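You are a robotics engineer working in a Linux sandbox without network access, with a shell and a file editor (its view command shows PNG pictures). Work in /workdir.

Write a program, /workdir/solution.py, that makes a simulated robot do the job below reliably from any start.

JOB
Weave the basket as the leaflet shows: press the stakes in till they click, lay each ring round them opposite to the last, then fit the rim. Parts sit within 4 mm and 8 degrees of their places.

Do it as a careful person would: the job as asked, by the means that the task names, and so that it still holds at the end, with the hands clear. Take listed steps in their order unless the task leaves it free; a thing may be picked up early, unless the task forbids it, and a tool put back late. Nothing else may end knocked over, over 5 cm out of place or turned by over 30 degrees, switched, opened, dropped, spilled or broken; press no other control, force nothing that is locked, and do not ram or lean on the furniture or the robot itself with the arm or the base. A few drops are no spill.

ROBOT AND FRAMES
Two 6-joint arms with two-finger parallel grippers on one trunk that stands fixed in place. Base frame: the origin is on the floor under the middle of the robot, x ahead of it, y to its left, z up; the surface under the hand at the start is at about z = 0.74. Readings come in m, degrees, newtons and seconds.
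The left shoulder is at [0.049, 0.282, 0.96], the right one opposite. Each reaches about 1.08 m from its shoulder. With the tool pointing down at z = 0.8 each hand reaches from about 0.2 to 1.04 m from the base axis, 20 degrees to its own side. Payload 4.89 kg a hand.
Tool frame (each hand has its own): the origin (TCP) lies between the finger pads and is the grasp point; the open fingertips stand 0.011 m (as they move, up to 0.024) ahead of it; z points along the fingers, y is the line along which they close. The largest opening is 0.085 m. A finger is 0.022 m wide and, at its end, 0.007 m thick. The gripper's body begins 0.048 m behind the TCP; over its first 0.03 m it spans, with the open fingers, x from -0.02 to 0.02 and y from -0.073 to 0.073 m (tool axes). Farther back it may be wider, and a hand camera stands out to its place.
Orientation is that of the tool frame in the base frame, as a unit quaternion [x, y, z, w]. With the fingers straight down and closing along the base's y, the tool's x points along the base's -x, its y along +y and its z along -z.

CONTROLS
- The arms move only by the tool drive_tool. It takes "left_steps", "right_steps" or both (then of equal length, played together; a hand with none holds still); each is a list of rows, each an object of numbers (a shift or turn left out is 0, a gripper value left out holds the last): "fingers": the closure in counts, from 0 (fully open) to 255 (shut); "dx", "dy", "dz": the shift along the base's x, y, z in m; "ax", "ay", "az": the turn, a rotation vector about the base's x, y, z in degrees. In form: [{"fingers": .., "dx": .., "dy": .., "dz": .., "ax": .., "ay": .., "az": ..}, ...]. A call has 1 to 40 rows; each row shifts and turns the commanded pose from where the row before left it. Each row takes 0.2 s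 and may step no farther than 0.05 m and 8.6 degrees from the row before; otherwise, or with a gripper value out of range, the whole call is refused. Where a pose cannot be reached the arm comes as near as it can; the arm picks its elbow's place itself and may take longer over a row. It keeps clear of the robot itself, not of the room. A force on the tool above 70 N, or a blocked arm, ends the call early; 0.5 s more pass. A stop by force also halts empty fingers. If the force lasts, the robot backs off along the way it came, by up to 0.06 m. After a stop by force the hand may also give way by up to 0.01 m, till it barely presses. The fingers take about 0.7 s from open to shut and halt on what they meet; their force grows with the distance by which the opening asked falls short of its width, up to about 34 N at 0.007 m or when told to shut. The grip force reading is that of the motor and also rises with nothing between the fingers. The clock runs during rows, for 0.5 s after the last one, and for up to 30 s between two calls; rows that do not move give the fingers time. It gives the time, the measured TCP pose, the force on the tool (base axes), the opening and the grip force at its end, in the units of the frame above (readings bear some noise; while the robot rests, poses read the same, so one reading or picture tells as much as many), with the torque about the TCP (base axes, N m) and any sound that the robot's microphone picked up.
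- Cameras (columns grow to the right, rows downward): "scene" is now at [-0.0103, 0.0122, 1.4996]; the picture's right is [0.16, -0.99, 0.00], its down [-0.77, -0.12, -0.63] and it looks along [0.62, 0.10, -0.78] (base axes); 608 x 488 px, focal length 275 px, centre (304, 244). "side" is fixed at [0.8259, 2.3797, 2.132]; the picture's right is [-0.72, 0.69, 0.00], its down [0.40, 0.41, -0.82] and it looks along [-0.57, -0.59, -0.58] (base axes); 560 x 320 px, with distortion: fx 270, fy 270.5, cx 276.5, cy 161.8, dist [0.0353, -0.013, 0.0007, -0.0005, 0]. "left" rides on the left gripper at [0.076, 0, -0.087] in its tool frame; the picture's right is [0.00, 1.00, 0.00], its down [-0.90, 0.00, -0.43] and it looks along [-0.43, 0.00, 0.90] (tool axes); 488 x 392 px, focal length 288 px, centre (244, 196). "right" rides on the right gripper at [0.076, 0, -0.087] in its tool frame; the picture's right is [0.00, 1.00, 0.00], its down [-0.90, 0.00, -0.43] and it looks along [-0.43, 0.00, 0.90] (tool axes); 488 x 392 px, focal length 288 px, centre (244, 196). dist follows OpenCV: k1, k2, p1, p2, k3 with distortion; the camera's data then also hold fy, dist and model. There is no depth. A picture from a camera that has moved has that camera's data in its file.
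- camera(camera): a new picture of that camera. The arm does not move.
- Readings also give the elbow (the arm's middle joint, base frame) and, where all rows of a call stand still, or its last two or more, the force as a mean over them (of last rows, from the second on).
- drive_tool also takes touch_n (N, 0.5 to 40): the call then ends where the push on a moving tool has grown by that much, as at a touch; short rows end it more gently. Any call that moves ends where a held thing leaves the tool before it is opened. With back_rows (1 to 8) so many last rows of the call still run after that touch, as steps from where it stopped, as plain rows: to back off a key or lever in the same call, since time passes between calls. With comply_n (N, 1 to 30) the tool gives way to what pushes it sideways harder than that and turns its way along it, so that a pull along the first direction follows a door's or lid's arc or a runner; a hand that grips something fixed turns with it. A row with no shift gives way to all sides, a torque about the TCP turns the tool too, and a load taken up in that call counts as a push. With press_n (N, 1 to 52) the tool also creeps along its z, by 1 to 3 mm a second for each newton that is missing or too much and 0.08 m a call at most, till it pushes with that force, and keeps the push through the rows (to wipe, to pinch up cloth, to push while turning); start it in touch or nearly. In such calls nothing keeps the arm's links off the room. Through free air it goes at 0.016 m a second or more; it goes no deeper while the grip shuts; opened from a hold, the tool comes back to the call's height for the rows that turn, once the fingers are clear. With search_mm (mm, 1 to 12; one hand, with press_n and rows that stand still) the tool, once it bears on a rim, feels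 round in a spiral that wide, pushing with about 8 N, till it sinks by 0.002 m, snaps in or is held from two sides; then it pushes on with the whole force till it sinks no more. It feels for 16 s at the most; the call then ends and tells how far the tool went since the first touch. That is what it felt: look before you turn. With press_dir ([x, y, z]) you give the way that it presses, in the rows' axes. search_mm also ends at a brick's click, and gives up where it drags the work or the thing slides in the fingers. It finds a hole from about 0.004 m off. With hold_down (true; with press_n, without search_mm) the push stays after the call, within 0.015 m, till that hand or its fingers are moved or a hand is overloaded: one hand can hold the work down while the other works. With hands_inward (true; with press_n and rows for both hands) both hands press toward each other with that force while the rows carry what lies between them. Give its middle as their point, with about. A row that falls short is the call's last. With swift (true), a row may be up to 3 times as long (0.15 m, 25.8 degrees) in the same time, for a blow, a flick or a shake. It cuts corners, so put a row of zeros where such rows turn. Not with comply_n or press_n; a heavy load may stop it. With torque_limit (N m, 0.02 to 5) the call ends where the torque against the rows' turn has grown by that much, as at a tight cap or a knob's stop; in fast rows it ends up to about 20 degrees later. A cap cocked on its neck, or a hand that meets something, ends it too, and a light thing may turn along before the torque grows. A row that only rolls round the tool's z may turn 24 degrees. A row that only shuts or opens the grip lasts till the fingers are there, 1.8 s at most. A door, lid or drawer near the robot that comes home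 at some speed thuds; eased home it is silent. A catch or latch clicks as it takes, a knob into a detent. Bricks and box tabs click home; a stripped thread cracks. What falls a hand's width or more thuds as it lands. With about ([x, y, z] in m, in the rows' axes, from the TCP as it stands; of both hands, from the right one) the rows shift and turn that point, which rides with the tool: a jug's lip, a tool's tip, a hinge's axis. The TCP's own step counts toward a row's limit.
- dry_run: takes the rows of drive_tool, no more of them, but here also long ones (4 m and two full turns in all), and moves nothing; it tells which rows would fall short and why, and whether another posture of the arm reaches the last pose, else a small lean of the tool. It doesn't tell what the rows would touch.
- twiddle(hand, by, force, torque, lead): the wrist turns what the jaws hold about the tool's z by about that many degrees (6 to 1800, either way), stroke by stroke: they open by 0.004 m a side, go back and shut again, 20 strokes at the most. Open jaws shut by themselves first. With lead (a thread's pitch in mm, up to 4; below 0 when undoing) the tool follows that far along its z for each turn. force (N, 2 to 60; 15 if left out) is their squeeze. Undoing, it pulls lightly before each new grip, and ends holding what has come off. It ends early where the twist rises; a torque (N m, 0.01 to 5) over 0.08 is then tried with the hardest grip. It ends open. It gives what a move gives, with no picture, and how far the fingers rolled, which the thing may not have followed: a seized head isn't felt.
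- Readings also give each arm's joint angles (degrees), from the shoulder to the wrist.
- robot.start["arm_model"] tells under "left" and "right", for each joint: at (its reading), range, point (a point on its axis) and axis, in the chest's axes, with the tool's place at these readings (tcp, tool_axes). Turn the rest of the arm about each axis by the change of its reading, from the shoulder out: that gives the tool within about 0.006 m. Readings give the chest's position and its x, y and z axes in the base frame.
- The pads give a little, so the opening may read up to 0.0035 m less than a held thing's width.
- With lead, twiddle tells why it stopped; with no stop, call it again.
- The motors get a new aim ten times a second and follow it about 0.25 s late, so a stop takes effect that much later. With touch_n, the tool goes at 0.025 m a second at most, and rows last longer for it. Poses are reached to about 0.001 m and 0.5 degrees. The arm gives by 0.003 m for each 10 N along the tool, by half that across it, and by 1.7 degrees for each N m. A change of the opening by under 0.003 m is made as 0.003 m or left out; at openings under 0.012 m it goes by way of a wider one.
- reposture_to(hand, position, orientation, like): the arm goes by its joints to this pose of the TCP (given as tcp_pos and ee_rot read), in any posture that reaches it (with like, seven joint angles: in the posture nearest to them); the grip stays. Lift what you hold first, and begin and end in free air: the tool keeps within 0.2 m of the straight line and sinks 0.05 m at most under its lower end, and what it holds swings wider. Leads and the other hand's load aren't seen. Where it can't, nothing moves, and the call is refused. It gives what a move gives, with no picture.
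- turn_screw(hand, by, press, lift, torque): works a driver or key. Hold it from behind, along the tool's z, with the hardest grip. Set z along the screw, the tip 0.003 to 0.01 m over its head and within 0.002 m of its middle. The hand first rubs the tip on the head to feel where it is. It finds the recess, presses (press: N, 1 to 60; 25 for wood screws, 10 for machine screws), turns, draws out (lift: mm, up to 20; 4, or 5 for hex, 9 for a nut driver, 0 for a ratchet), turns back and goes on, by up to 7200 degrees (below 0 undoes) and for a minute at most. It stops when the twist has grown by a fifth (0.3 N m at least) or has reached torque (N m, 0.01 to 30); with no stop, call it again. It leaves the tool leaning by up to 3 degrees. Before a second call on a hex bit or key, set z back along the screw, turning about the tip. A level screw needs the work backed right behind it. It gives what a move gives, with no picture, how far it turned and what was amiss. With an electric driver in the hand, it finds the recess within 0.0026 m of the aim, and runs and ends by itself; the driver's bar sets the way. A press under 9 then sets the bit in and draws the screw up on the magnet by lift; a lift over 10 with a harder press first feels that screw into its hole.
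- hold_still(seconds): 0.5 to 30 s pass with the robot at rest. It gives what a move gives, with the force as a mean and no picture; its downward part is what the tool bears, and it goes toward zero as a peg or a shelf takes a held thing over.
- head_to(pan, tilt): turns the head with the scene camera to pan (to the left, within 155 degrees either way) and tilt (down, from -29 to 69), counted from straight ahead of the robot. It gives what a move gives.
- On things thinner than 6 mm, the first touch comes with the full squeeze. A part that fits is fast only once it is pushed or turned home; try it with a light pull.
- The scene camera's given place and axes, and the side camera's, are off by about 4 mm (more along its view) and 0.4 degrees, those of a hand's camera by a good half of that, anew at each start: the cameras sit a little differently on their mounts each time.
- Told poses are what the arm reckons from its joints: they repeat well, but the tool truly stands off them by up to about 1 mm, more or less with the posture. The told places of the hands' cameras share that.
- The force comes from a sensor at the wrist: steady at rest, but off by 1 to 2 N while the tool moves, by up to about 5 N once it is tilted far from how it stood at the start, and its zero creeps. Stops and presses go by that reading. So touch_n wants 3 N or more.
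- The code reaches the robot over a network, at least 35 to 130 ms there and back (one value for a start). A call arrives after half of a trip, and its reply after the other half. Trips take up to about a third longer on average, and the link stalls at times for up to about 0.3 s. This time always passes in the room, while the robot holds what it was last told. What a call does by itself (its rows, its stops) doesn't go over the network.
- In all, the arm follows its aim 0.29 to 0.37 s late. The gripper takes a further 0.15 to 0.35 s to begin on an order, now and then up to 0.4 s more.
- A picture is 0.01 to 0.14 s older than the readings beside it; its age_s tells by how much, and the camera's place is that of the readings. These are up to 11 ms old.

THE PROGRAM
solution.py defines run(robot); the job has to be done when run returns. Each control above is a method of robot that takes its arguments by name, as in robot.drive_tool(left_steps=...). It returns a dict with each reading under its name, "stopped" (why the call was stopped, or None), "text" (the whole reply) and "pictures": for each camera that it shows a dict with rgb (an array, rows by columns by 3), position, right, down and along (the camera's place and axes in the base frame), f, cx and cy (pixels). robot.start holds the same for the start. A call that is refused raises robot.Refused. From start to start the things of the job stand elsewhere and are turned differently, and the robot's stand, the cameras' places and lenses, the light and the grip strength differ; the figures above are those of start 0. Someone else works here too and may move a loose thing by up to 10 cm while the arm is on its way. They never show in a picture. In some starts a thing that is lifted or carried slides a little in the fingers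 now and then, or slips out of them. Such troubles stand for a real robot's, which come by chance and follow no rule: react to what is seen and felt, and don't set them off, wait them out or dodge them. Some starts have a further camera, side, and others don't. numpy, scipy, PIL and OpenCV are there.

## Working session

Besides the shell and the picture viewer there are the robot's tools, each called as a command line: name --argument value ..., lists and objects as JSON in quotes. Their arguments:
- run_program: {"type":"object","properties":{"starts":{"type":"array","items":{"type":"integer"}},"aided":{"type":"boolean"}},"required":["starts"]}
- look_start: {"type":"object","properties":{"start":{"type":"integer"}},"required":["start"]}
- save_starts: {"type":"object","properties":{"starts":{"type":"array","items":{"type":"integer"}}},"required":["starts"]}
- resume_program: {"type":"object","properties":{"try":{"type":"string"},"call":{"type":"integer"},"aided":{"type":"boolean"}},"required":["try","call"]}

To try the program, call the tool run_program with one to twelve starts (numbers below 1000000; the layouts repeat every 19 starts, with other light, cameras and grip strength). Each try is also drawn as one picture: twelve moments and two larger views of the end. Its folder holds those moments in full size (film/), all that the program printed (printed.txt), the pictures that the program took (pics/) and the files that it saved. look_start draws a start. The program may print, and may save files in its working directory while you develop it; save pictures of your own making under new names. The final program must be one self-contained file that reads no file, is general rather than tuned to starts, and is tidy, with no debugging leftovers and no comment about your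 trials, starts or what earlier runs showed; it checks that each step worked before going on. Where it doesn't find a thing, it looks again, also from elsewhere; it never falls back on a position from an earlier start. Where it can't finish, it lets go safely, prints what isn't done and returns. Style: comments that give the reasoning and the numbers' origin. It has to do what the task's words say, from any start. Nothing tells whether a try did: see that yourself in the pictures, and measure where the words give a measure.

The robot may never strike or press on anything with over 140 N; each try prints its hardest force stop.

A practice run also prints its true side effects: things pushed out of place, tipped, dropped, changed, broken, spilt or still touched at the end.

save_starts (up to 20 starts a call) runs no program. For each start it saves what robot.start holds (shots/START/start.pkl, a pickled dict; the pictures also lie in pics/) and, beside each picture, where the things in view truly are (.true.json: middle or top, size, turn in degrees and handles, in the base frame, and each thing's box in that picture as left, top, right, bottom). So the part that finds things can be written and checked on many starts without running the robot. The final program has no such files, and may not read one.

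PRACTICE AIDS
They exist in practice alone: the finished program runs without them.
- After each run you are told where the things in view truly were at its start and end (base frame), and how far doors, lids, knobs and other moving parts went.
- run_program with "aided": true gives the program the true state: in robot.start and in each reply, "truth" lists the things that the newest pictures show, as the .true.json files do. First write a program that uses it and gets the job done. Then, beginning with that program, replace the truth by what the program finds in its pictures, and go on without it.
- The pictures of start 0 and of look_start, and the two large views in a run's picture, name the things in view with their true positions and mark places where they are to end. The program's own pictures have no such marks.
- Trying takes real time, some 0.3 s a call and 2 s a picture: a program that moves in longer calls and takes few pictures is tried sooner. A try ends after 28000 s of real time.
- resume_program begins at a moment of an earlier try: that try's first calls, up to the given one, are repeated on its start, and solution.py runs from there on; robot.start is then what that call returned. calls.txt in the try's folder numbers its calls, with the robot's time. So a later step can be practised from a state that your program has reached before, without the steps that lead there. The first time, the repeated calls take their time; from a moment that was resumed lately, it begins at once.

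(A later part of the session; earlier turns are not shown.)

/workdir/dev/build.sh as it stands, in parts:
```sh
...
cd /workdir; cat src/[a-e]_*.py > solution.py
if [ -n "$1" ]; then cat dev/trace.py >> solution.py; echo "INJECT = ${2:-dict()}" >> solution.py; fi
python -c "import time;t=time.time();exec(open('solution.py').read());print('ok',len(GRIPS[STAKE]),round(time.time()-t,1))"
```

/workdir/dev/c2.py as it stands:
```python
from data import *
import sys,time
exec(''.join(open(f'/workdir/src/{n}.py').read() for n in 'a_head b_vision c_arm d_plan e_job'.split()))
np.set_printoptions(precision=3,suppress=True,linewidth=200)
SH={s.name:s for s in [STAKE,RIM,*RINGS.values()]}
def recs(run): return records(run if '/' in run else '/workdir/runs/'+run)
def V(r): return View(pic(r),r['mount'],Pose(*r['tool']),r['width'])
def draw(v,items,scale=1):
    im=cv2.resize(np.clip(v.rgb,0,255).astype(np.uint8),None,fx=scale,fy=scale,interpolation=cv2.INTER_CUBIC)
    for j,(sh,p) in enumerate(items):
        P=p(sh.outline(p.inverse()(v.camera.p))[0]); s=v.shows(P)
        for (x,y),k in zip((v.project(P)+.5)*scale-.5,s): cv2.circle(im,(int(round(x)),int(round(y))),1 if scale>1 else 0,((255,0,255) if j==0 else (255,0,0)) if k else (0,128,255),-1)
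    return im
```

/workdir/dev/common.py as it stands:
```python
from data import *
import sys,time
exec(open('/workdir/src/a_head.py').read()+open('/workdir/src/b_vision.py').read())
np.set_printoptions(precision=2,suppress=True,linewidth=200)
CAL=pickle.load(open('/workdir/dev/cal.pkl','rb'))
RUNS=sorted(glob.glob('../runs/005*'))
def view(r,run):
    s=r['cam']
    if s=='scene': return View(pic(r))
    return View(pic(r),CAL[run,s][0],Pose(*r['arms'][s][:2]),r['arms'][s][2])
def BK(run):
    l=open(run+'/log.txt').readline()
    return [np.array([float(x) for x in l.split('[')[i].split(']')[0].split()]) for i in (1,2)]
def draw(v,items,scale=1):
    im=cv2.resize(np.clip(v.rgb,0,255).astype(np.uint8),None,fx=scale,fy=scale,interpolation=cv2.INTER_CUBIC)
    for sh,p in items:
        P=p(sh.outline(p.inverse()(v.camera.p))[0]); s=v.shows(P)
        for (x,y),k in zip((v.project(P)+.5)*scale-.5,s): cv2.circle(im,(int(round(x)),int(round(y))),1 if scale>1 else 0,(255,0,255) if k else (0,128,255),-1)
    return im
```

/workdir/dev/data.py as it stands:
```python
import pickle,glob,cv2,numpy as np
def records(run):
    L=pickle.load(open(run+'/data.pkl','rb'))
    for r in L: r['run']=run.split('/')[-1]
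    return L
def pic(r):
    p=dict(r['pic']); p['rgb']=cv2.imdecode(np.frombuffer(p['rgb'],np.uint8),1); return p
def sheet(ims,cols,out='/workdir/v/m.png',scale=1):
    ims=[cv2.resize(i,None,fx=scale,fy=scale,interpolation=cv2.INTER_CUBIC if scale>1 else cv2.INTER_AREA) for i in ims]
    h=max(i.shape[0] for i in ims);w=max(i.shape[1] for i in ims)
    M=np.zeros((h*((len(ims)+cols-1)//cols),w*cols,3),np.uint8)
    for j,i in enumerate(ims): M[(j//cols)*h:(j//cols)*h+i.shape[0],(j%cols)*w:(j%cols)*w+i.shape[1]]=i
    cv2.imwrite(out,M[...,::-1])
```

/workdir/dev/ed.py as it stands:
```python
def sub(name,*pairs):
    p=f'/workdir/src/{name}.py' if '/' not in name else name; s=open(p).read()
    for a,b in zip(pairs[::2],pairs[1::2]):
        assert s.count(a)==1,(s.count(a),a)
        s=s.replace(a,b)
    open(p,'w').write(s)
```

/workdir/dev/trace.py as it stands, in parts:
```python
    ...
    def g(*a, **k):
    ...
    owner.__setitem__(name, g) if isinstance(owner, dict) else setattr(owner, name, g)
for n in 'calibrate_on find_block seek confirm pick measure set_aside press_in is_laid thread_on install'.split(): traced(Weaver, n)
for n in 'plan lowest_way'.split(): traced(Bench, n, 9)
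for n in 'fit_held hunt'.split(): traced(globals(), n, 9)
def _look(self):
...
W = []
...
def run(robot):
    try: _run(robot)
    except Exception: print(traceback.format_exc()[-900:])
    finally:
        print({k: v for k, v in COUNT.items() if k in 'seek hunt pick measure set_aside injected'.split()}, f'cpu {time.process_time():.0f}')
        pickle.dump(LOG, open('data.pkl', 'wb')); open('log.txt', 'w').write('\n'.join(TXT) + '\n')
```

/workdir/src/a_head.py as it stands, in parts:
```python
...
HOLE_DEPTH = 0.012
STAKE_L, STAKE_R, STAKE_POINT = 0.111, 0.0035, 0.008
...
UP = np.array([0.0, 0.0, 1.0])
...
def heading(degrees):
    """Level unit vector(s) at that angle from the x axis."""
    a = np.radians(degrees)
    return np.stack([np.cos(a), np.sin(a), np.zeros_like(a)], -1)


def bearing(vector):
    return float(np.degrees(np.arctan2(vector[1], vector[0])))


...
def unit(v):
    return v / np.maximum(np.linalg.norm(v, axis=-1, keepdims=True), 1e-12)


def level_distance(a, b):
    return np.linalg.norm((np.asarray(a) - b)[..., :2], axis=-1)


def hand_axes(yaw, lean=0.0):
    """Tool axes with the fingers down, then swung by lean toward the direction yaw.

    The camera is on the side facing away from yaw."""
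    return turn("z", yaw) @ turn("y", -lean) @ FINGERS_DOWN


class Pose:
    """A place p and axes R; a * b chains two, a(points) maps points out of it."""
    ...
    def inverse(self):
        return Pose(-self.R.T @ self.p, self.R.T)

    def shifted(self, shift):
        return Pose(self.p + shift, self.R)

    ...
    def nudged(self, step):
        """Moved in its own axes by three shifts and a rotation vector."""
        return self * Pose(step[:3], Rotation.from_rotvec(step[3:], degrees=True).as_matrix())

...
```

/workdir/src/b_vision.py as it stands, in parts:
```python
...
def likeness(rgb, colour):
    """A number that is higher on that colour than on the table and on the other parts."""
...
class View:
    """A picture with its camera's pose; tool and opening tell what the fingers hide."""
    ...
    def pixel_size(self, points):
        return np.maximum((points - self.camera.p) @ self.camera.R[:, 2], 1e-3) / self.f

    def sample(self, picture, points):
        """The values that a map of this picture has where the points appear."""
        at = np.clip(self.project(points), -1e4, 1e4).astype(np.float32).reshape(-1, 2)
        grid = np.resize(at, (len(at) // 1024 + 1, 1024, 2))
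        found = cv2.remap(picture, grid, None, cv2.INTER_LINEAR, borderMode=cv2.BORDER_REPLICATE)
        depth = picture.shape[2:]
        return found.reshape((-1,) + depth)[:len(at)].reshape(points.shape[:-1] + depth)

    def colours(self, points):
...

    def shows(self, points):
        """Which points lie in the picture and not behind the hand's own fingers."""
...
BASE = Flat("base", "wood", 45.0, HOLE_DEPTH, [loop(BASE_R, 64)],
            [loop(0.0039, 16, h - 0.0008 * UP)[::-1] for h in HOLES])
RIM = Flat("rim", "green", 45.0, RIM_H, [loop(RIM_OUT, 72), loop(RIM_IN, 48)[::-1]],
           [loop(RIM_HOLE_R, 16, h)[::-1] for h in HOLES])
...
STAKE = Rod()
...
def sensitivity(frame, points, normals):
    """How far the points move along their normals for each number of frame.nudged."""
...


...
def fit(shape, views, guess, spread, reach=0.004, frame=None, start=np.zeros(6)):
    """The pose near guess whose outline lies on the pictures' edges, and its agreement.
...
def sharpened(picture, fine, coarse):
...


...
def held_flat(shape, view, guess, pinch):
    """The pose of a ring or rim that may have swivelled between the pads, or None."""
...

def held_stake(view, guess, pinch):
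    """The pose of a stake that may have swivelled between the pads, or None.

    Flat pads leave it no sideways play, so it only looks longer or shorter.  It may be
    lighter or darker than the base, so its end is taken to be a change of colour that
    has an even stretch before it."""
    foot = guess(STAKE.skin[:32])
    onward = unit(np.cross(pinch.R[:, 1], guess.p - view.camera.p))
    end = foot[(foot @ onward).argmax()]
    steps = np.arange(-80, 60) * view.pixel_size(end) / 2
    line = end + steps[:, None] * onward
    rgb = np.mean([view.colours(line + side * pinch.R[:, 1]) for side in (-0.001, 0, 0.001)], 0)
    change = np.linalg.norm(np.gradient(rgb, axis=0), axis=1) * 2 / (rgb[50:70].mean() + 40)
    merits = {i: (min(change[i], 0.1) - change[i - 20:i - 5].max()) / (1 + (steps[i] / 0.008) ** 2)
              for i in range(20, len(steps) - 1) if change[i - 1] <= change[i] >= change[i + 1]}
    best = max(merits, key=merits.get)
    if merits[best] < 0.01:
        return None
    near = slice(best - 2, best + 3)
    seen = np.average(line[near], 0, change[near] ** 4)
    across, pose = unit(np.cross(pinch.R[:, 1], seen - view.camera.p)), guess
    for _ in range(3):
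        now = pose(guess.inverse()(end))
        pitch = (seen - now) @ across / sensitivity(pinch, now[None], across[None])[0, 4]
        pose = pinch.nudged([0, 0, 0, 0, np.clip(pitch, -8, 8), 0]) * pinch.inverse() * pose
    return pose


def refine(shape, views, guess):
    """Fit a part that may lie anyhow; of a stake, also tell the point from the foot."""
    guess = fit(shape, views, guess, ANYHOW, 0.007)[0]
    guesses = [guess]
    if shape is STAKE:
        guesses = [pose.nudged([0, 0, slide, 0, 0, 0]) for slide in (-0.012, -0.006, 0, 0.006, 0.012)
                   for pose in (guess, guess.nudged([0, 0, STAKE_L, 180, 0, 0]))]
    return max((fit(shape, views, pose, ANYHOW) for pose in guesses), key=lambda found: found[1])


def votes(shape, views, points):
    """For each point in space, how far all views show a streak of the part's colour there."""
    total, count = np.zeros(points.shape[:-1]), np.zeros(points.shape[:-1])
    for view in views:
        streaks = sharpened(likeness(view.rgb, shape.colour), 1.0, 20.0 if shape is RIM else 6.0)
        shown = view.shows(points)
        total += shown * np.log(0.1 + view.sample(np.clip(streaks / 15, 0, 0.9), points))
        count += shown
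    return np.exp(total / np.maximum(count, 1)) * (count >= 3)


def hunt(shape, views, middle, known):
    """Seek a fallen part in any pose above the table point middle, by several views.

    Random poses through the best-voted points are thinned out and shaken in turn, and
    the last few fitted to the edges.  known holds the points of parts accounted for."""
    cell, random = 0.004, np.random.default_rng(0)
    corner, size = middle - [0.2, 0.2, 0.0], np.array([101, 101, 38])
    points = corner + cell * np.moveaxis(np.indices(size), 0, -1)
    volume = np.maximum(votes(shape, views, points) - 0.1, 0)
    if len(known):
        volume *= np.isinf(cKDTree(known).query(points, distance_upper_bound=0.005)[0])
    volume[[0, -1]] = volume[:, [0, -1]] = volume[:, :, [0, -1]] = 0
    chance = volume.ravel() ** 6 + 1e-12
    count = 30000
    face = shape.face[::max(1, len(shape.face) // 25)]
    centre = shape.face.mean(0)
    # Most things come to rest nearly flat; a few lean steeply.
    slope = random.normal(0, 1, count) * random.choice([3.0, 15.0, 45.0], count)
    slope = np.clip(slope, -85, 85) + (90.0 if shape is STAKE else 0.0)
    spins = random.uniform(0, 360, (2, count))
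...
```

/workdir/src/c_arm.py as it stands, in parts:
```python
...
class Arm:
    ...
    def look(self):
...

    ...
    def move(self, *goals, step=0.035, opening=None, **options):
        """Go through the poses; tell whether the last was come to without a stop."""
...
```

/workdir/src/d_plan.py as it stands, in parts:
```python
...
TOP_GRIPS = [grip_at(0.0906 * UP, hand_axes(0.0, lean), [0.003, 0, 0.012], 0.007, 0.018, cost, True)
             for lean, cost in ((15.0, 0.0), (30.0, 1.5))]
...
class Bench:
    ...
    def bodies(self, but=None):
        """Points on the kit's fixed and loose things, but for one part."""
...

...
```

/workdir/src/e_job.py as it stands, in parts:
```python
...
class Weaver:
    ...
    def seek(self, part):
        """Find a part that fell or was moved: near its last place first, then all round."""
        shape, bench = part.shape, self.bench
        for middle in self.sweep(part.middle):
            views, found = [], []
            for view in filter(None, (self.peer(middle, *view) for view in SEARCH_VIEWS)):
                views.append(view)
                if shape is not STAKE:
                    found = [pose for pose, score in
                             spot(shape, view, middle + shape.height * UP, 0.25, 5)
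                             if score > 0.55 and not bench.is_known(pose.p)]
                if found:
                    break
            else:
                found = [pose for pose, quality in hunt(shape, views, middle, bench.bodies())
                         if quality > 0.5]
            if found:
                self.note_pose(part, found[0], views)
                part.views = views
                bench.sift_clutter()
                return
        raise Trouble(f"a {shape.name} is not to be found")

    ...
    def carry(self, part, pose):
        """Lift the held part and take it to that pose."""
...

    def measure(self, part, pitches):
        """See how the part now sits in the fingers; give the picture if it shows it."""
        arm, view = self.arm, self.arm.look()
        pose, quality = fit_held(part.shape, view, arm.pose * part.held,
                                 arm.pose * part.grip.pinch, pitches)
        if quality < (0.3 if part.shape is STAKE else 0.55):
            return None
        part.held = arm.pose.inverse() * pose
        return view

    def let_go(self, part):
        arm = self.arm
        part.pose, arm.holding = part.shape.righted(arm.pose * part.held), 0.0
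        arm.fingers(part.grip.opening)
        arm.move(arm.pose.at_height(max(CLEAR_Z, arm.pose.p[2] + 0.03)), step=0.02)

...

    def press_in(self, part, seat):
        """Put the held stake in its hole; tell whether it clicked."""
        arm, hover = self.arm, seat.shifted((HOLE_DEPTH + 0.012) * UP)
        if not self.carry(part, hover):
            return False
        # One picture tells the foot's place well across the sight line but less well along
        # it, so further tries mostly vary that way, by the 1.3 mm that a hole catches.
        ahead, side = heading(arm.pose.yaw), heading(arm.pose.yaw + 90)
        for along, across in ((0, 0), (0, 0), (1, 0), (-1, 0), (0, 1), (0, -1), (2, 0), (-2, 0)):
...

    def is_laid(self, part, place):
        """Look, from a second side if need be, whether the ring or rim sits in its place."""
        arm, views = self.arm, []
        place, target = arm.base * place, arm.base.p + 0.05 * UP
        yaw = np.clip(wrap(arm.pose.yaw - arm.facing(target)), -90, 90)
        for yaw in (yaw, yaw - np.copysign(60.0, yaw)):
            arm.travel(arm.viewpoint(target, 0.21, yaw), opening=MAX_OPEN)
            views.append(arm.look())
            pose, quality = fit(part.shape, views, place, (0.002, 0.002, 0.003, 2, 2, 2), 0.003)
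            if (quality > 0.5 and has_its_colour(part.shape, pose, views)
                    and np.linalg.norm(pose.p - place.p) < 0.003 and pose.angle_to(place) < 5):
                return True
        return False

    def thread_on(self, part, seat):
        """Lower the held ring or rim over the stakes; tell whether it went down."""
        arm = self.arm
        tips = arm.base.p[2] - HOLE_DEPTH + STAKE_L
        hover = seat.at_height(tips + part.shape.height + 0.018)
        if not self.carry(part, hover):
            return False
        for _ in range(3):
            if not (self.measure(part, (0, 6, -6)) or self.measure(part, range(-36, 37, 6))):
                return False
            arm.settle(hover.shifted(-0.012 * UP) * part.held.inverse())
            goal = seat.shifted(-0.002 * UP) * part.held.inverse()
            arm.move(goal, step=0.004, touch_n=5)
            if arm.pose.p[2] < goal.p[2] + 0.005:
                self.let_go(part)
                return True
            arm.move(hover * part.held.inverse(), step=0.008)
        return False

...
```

```bash
cd /workdir && PYTHONPATH=dev python - <<'E'
s=open('src/b_vision.py').read()
i=s.index('def held_stake'); j=s.index('def refine')
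s=s[:i]+'''def held_stake(views, held, pinch):
    """The pose in the tool frame of a stake that may have swivelled about pinch, or None.

    Flat pads leave it no sideways play, so it only looks longer or shorter.  Its end is
    the edge that keeps its place in pictures from several heights."""
    eye = views[0].tool.inverse()(views[0].camera.p)
    side, foot = pinch.R[:, 1], held(STAKE.skin[:32])
    onward = unit(np.cross(side, held.p - eye))
    end = foot[(foot @ onward).argmax()]
    steps = np.arange(-60, 61) * views[0].pixel_size(views[0].tool(end)) / 2
    line = end + steps[:, None] * onward
    change = np.ones(len(steps))
    for view in views:
        rgb = np.mean([view.colours(view.tool(line + y * side)) for y in (-0.001, 0, 0.001)], 0)
        change *= 0.01 + 2 * np.linalg.norm(np.gradient(rgb, axis=0), axis=1) / (rgb.mean() + 40)
    change **= 1 / len(views)
    best = 2 + (change / (1 + (steps / 0.012) ** 2))[2:-2].argmax()
    if change[best] < 0.04:
        return None
    seen = np.average(line[best - 2:best + 3], 0, change[best - 2:best + 3] ** 4)
    across, end = unit(np.cross(side, seen - eye)), held.inverse()(end)
    for _ in range(3):
        slope = sensitivity(pinch, held([end]), across[None])[0, 4]
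        pitch = np.clip((seen - held(end)) @ across / slope, -8, 8)
        held = pinch.nudged([0, 0, 0, 0, pitch, 0]) * pinch.inverse() * held
    return held


'''+s[j:]
open('src/b_vision.py','w').write(s)
E
cd dev && cat > t_held.py <<'E'
import common
from c2 import *
f=lambda g,p: 'None' if p is None else f'{g.inverse()(p.p)[0]*1000:.1f}'
for run in common.RUNS:
    o=[]; Y=[]
    for r in records(run):
        if r['tag'] in('stake_lo','stake_hi'):
            v=common.view(r,run); v=View(pic(r),common.CAL[run,'right'][0],Pose(v.tool.p,v.tool.R),v.opening); g=Pose([0,0,.1],hand_axes(0,15)).inverse(); pin=Pose([.003,0,.012])
            if 'hi' in r['tag']: hi=v
            else:
                p=fit(STAKE,[v],v.tool*g,(.001,1e-5,1e-5,.001,2,.001),.003,v.tool*pin)[0]
                q=fit(STAKE,[v],v.tool*g,(.001,.0005,.0005,.5,2,.1),.003,v.tool*pin)[0]; Y.append((v.tool*g).inverse()(q.p)[1]*1000)
                o.append(f(g,held_stake([hi,v],g,pin))+'/'+f(v.tool*g,p))
    print(run[-7:],*o,'  y',np.round(Y,1))
for run in sorted(glob.glob('../runs/009*')):
    L=recs(run); o=[]; top=False; lines=open(run+'/log.txt').read().split('\n')
    for a,b in zip(lines,lines[1:]):
        if '>plan' in a: top='0.012] w0.007 c0.0 a15' in a
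        if '>press_in' in a: o.append('|'); W=[]
        if '>measure <stake' in a and top:
            W.append(V(L[int(b.split()[-1])])); g=TOP_GRIPS[0].held
            if len(W)>4: o.append(f(g,held_stake(W[-5::2],g,TOP_GRIPS[0].pinch)))
    print(run[-7:],*o)
E
python t_held.py
```

```text
_start1 -0.4/-0.8 -0.7/-0.5 0.4/0.1 0.2/-0.1 0.0/-0.1 0.0/-0.3 -1.0/-1.4 0.9/0.4   y [0.2 0.1 0.4 0.4 0.5 0.3 0.5 0.3]
start13 0.5/0.1 -0.3/-0.2 -1.2/-0.6 0.3/0.2 0.9/0.5 1.1/0.5 0.0/-0.1 0.3/-0.0   y [0.4 0.7 0.7 0.2 0.4 0.4 0.4 0.5]
start14 -1.3/-1.5 -1.0/-0.9 -0.9/-0.8 -0.9/-0.9 0.2/-0.1 -1.4/-1.3 -0.3/-0.3 0.3/0.2   y [ 0.  -0.   0.3  0.3  0.2  0.3  0.7  0.2]
_start5 -0.0/-0.4 -0.2/-0.4 -0.5/-0.7 -0.9/-1.0 -4.6/-0.9 0.1/-0.1 0.0/-0.2 0.8/0.9   y [0.4 0.4 0.3 0.5 0.9 0.8 0.3 0.5]
_start7 -0.4/-0.5 0.2/-0.1 0.3/0.4 -0.2/-0.4 0.3/0.2 0.1/0.1 0.9/0.9   y [0.3 0.5 0.5 1.1 0.7 0.8 0.6]
_start8 -0.3/-0.8 -0.3/-0.3 0.5/0.5 0.2/-0.2 -0.0/-0.4 0.1/0.1 -0.4/-0.5 -0.6/-1.2   y [0.4 0.2 0.4 0.1 0.4 0.7 0.9 0.8]
_start0 | | 0.6 0.1 0.3 0.0 | | | | | | |
_start1 | -0.1 -9.7 -0.4 -9.3 | | | | -0.0 -0.3 -0.3 -0.4 | | -0.0 -0.2 -0.1 | 0.6 -9.7 0.6 0.3
_start5 | 0.5 0.4 0.3 0.3 | -0.5 -0.7 -0.9 -0.9 | 1.0 0.8 0.8 0.6 | -2.4 -0.5 -0.6 | | | -8.4 0.3 0.4 0.0 | | | | | | -0.3 -11.2 -0.3 -0.5
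```

```bash
cd /workdir && PYTHONPATH=dev python - <<'E'
from ed import sub
s=open('src/e_job.py').read()
i=s.index('    def measure('); j=s.index('    def let_go')
s=s[:i]+s[j:]
i=s.index('    def press_in('); j=s.index('    def is_laid')
s=s[:i]+'''    def raise_foot(self, part, height):
        """Move straight up or down till the held stake's foot is that high above the base."""
        arm = self.arm
        rise = arm.base.p[2] + height - arm.pose(part.held.p)[2]
        arm.move(arm.pose.shifted(rise * UP), step=0.006, **({} if rise > 0 else {"touch_n": 5}))

    def poke(self, part, seat):
        """Lower the held stake toward seat till it touches; give how deep its foot went."""
        arm = self.arm
        over = seat.shifted((HOLE_DEPTH + 0.006) * UP)
        arm.move(over * part.held.inverse(), step=0.004, touch_n=5)
        # The wrist stops up to 0.5 degrees short, nearly 1 mm at the foot: make that up.
        for _ in range(3):
            off = (seat.p - arm.pose(part.held.p)) * [1, 1, 0]
            if np.linalg.norm(off) < 0.0004 or arm.stopped:
                break
            arm.move(arm.pose.shifted(off - 0.001 * UP))
        if not arm.stopped:
            arm.move(arm.pose.shifted(-0.022 * UP), step=0.002, touch_n=5)
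        return arm.base.p[2] - arm.pose(part.held.p)[2]

    def gauge(self, part, seat):
        """Measure the held stake thoroughly; tell whether its foot was seen."""
        arm = self.arm
        # Standing it on the bare base tells how far out it is held, which no picture does.
        depth = self.poke(part, seat.shifted(0.008 * heading(bearing(seat.p - arm.base.p))))
        part.held = arm.pose.inverse() * (arm.pose * part.held).shifted(depth * UP)
        views = []
        for height in (0.012, 0.03, 0.055):
            self.raise_foot(part, height)
            views.append(arm.look())
        held = held_stake(views, part.held, part.grip.pinch)
        part.held = held or part.held
        return held is not None

    def press_in(self, part, seat):
        """Put the held stake in its hole; tell whether it clicked."""
        arm = self.arm
        if not self.carry(part, seat.shifted((HOLE_DEPTH + 0.015) * UP)):
            return False
        # From 7 mm up the foot shows against the dark hole.  With the holes measured in the
        # same picture, the arm's own error drops out.
        self.raise_foot(part, 0.007)
        view = arm.look()
        base, quality = fit(BASE, [view], arm.base, (7e-4, 7e-4, 1e-5, 0.01, 0.01, 0.3), 0.002)
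        if quality > 0.5:
            seat = base * arm.base.inverse() * seat
        tries = [(0, 0), (1, 0), (-1, 0), (0, 1), (0, -1), (2, 0), (-2, 0), (3, 0), (-3, 0)]
        if part.standing:
            part.held = arm.pose.inverse() * fit(
                STAKE, [view], arm.pose * part.held, (0.001, 1e-4, 1e-4, 0.03, 2.0, 0.01), 0.003,
                arm.pose * part.grip.pinch)[0]
            if self.press(part, seat):
                return True
        # A hole catches the foot from about 1 mm off.  The doubt lies mostly along the pads.
        steps = 0.0013 * heading(arm.pose.yaw + np.array([0.0, 90.0]))
        return self.gauge(part, seat) and any(
            self.press(part, seat.shifted(np.array(off) @ steps)) for off in tries)

    def press(self, part, seat):
        """One try at the hole: let go if the stake clicks in, or else draw it out again."""
        arm = self.arm
        if self.poke(part, seat) > HOLE_DEPTH / 2 or arm.clicked:
            for force in (10, 20, 30):      # the stake slides in the fingers at about 23 N
                clicked = arm.clicked
                arm.move(arm.pose.shifted(-0.012 * UP), step=0.002, touch_n=force)
                if clicked or arm.clicked:
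                    self.let_go(part)
                    return True
        self.raise_foot(part, 0.007)
        return False

'''+s[j:]
open('src/e_job.py','w').write(s)
sub('e_job','''            if not (self.measure(part, (0, 6, -6)) or self.measure(part, range(-36, 37, 6))):
                return False
''','''            pose = held_flat(part.shape, arm.look(), arm.pose * part.held,
                             arm.pose * part.grip.pinch)
            if pose is None:
                return False
            part.held = arm.pose.inverse() * pose
''')
sub('dev/trace.py',"seek confirm pick measure set_aside","seek confirm pick poke gauge set_aside","'fit_held hunt'","'held_stake held_flat hunt'","'seek hunt pick measure set_aside","'seek hunt pick poke gauge set_aside")
E
cd dev && cat > t_hunt.py <<'E'
from c2 import *
from multiprocessing import Pool
def cases(run):
    L=recs(run); out=[]; seen=set()
    for n,r in enumerate(L):
        if r['tag']!='hunt': continue
        nm={'stake':'stake','rim':'rim'}.get(r['shape'],r['shape'].split()[0]+' wavy'); sh=SH[r['shape']]
        known=[Pose(p,R)(SH[s].face.mean(0)) for s,p,R,a in L[r['views'][0]]['parts'] if not a and s==r['shape']]
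        T=[]
        for k in r['views']:
            for t in L[k]['truth'] or []:
                c=np.array(t['centre'])
                if nm in t['name'] and all(np.linalg.norm(c-q)>.012 for q in known+[u['centre'] for u in T]) and np.abs(c-r['middle'])[:2].max()<.17: T.append(t)
        key=(tuple(np.round(r['middle'],2)),str([np.round(t['centre'],2) for t in T]))
        if key in seen: continue
        seen.add(key); out.append((run,n,r,[L[k] for k in r['views']],T))
    return out
def one(c):
    run,n,r,R,T=c; sh=SH[r['shape']]; W=[V(x) for x in R]; t0=time.time()
    F=hunt(sh,W,r['middle'],*r['rest'])
    mid=lambda p:p([0,0,STAKE_L/2 if sh is STAKE else -sh.height/2])
    d=lambda p:min([int(1000*np.linalg.norm(mid(p)-t['centre'])) for t in T]+[999])
    return run[-11:],n,[(int(1000*level_distance(t['centre'],r['middle'])),t['tilt']) for t in T],[(d(p),int(100*q)) for p,q in F[:3]]
if __name__=='__main__':
    C=[c for a in sys.argv[1:] for run in sorted(glob.glob('../runs/'+a)) for c in cases(run)]
    neg=[]
    for run,n,T,F in Pool(4).map(one,C):
        if T: print(run,n,T,F)
        else: neg.append((F[0][1] if F else 0,run[-3:],n))
    print(len(neg),'negatives',sorted(neg)[::-1][:14])
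E
nproc; time OMP_NUM_THREADS=1 python t_hunt.py '009*'
```

```text
2
/009_start0 30 [(49, 90)] [(227, 27)]
/009_start0 36 [(132, 90)] [(269, 47), (258, 41), (270, 40)]
/009_start0 42 [(128, 90)] [(214, 46), (216, 33), (235, 30)]
/009_start0 116 [(84, 90)] [(294, 42), (285, 40), (306, 38)]
/009_start0 122 [(212, 90)] [(240, 56), (252, 44), (243, 35)]
/009_start0 135 [(131, 90)] [(1, 94), (272, 56), (310, 46)]
/009_start1 29 [(0, 0)] [(149, 37), (166, 32), (168, 32)]
/009_start1 35 [(87, 0)] [(248, 43), (293, 36), (256, 33)]
/009_start1 41 [(129, 0)] [(212, 40), (350, 38), (319, 37)]
/009_start1 128 [(47, 84)] [(0, 96), (2, 77), (59, 49)]
/009_start1 135 [(2, 84)] [(0, 95), (0, 94), (0, 94)]
/009_start1 149 [(20, 84)] [(180, 56), (180, 56), (269, 47)]
/009_start1 159 [(123, 84)] []
/009_start1 165 [(179, 84)] [(324, 44), (360, 44), (332, 43)]
/009_start1 176 [(151, 84)] [(0, 94), (104, 39), (105, 39)]
/009_start1 273 [(43, 84)] [(0, 89), (16, 63), (180, 56)]
/009_start1 326 [(31, 84)] [(0, 89), (0, 89), (180, 56)]
/009_start5 29 [(56, 90)] [(231, 34), (180, 31), (218, 30)]
/009_start5 35 [(102, 90)] [(310, 39), (310, 38), (312, 36)]
/009_start5 41 [(175, 90)] [(310, 44), (363, 33), (361, 32)]
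/009_start5 165 [(60, 90), (1, 0)] [(157, 39), (218, 38), (202, 34)]
/009_start5 171 [(106, 90), (87, 0)] [(280, 39), (312, 38), (269, 37)]
/009_start5 177 [(179, 90), (129, 0)] [(257, 40), (323, 37), (319, 37)]
/009_start5 315 [(60, 90), (51, 90)] [(14, 73), (153, 46), (185, 38)]
/009_start5 322 [(65, 90), (10, 90)] [(138, 26)]
/009_start5 328 [(106, 90), (47, 90)] [(244, 55), (265, 36), (253, 35)]
/009_start5 388 [(60, 90), (56, 90)] [(1, 79), (1, 79), (5, 72)]
/009_start5 395 [(59, 90), (1, 90)] []
/009_start5 401 [(105, 90), (46, 90)] [(253, 45), (266, 32)]
/009_start5 407 [(178, 90)] [(377, 39), (375, 38), (382, 38)]
34 negatives [(59, 'rt5', 335), (58, 'rt5', 231), (57, 'rt5', 237), (55, 'rt5', 225), (54, 'rt5', 84), (52, 'rt1', 71), (52, 'rt1', 65), (51, 'rt5', 340), (50, 'rt1', 83), (50, 'rt1', 59), (49, 'rt1', 53), (47, 'rt0', 87), (47, 'rt0', 82), (45, 'rt5', 64)]
real	1m7.265s
user	2m9.784s
sys	0m0.748s
```

```bash
cd /workdir/dev && cat > t_vol.py <<'E'
from c2 import *
ims=[]
for a in sys.argv[1:]:
    run,n=a.split(':'); L=recs(run); r=L[int(n)]; W=[V(L[k]) for k in r['views']]; sh=SH[r['shape']]
    P=r['middle']-[.2,.2,0]+.004*np.moveaxis(np.indices((101,101,38)),0,-1)
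    vol=votes(sh,W,P)
    ims+=[draw(v,[]) for v in (W*2)[:5]]+[cv2.resize(np.uint8(255*np.dstack([vol[:,:,:3].max(2),vol[:,:,3:10].max(2),vol[:,:,10:].max(2)])),(392,392),interpolation=0)]
sheet(ims,6,scale=.55)
E
python t_vol.py 009_start0:30 009_start1:149 009_start5:315 009_start5:395
```

```text
(no output)
```

View /workdir/v/m.png

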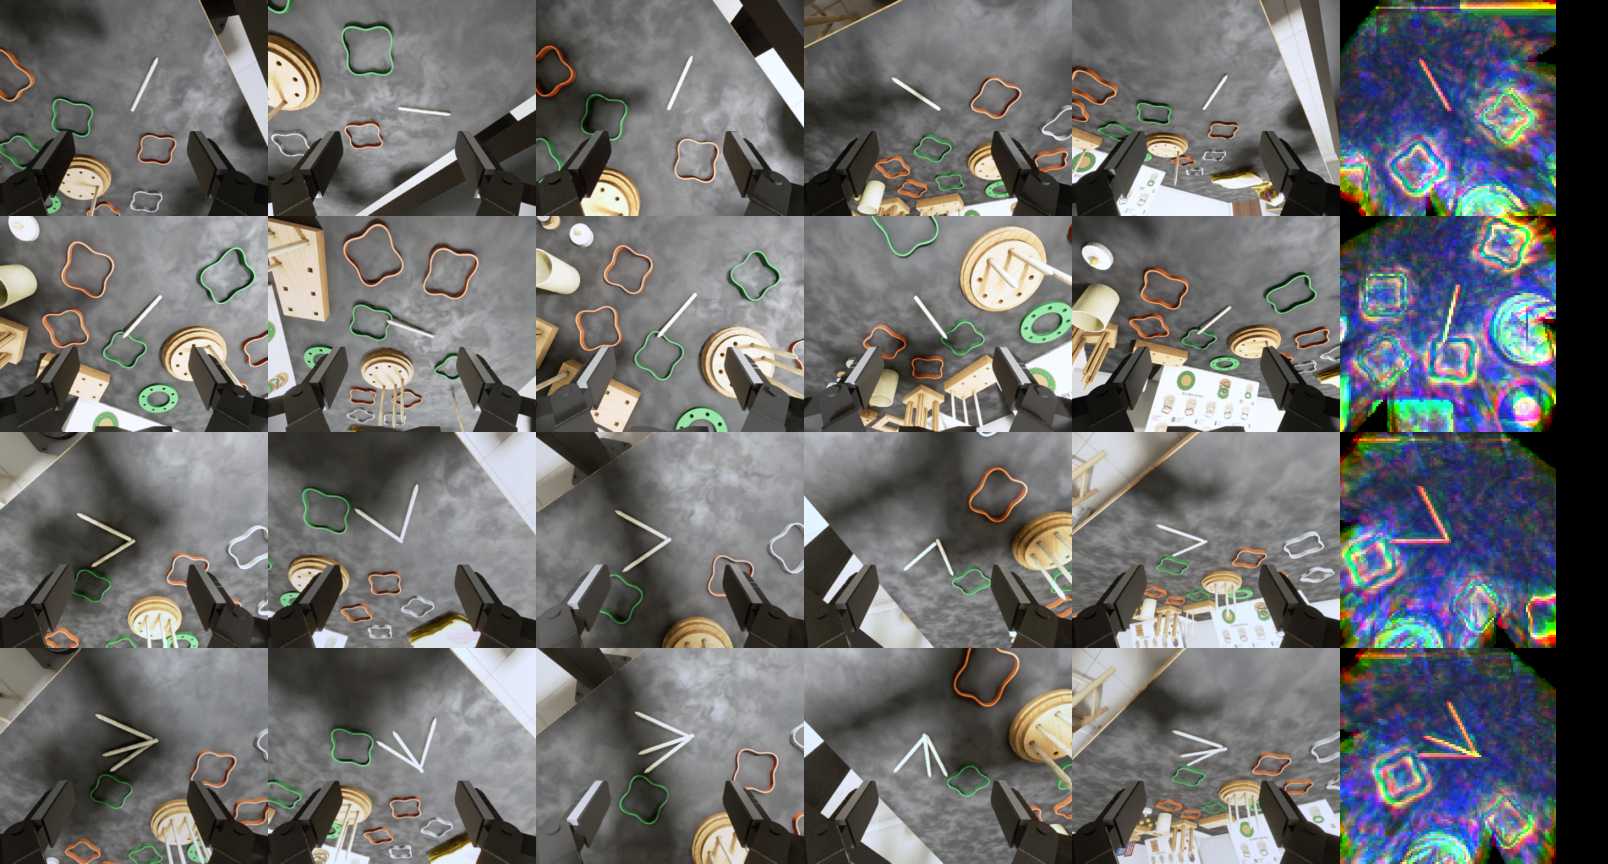

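```bash
cd /workdir && PYTHONPATH=dev python - <<'E'
from ed import sub
sub('b_vision','''        streaks = sharpened(likeness(view.rgb, shape.colour), 1.0, 20.0 if shape is RIM else 6.0)
        shown = view.shows(points)
        total += shown * np.log(0.1 + view.sample(np.clip(streaks / 15, 0, 0.9), points))
''','''        like = likeness(view.rgb, shape.colour)
        wide = 35 if shape is RIM else 15       # pixels: more than the part spans from 0.3 m
        streaks = cv2.morphologyEx(like, cv2.MORPH_TOPHAT,
                                   cv2.getStructuringElement(cv2.MORPH_ELLIPSE, (wide, wide)))
        # The table's mottling stands out by up to a tenth.
        streaks = np.clip(5 * (streaks / (np.abs(like) + 40) - 0.08), 0, 0.9)
        shown = view.shows(points)
        total += shown * np.log(0.1 + view.sample(streaks, points))
''','def hunt(shape, views, middle, known):','def hunt(shape, views, middle, known, clutter):',
'''    the last few fitted to the edges.  known holds the points of parts accounted for."""''',
'''    the last few fitted to the edges.  The known points and the clutter are left out."""''',
'''    if len(known):
        volume *= np.isinf(cKDTree(known).query(points, distance_upper_bound=0.005)[0])
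''','''    volume *= np.isinf(cKDTree(known).query(points, distance_upper_bound=0.0045)[0])
    volume *= cKDTree(clutter[:, :2]).query(points[:, :, :1, :2])[0] > 0.008
''')
sub('e_job','''                found = [pose for pose, quality in hunt(shape, views, middle, bench.bodies())
                         if quality > 0.5]''','''                found = [pose for pose, quality in
                         hunt(shape, views, middle, bench.bodies(), bench.clutter) if quality > 0.5]''')
sub('dev/t_hunt.py',"        seen.add(key);","        r['rest']=(r['rest'][0],[x for x in L if x['tag']=='bench'][0]['clutter'])\n        seen.add(key);","Pool(4)","Pool(2)")
E
cd dev; python t_vol.py 009_start0:30 009_start1:149 009_start1:29 009_start5:335; time OMP_NUM_THREADS=1 python t_hunt.py '009*'
```

```text
/009_start0 30 [(49, 90)] [(217, 54), (216, 52), (215, 51)]
/009_start0 36 [(132, 90)] [(0, 92), (0, 92), (0, 92)]
/009_start0 42 [(128, 90)] []
/009_start0 116 [(84, 90)] [(245, 57), (245, 57), (242, 56)]
/009_start0 122 [(212, 90)] [(240, 54), (238, 54), (230, 54)]
/009_start0 135 [(131, 90)] [(1, 94), (1, 94), (9, 75)]
/009_start1 29 [(0, 0)] [(0, 82), (4, 76), (14, 72)]
/009_start1 35 [(87, 0)] [(169, 44), (171, 43), (173, 42)]
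/009_start1 41 [(129, 0)] [(1, 87), (1, 86), (1, 86)]
/009_start1 128 [(47, 84)] [(0, 96), (0, 96), (0, 96)]
/009_start1 135 [(2, 84)] [(0, 94), (0, 94), (0, 94)]
/009_start1 149 [(20, 84)] [(8, 73), (90, 44), (88, 43)]
/009_start1 159 [(123, 84)] [(88, 46), (97, 43)]
/009_start1 165 [(179, 84)] [(0, 96), (0, 96), (0, 96)]
/009_start1 176 [(151, 84)] [(1, 94), (1, 94), (1, 94)]
/009_start1 273 [(43, 84)] [(0, 89), (0, 89)]
/009_start1 326 [(31, 84)] [(0, 90), (0, 89), (0, 89)]
/009_start5 29 [(56, 90)] [(216, 50), (198, 46), (213, 46)]
/009_start5 35 [(102, 90)] [(207, 51), (207, 50), (209, 49)]
/009_start5 41 [(175, 90)] []
/009_start5 165 [(60, 90), (1, 0)] [(168, 50), (163, 49), (184, 44)]
/009_start5 171 [(106, 90), (87, 0)] [(178, 50), (171, 48), (167, 48)]
/009_start5 177 [(179, 90), (129, 0)] [(1, 88), (1, 88), (1, 88)]
/009_start5 315 [(60, 90), (51, 90)] [(152, 47), (153, 47)]
/009_start5 322 [(65, 90), (10, 90)] [(155, 55), (152, 54), (148, 42)]
/009_start5 328 [(106, 90), (47, 90)] [(156, 53), (154, 47)]
/009_start5 388 [(60, 90), (56, 90)] [(1, 79), (1, 79), (143, 53)]
/009_start5 395 [(59, 90), (1, 90)] []
/009_start5 401 [(105, 90), (46, 90)] [(155, 47), (252, 35)]
/009_start5 407 [(178, 90)] []
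34 negatives [(95, 'rt1', 154), (70, 'rt5', 237), (68, 'rt0', 54), (62, 'rt0', 60), (59, 'rt5', 335), (56, 'rt0', 77), (55, 'rt5', 69), (55, 'rt1', 170), (55, 'rt0', 82), (54, 'rt5', 231), (53, 'rt5', 340), (53, 'rt0', 48), (52, 'rt5', 47), (52, 'rt1', 47)]
real	0m58.913s
user	1m55.459s
sys	0m0.300s
```

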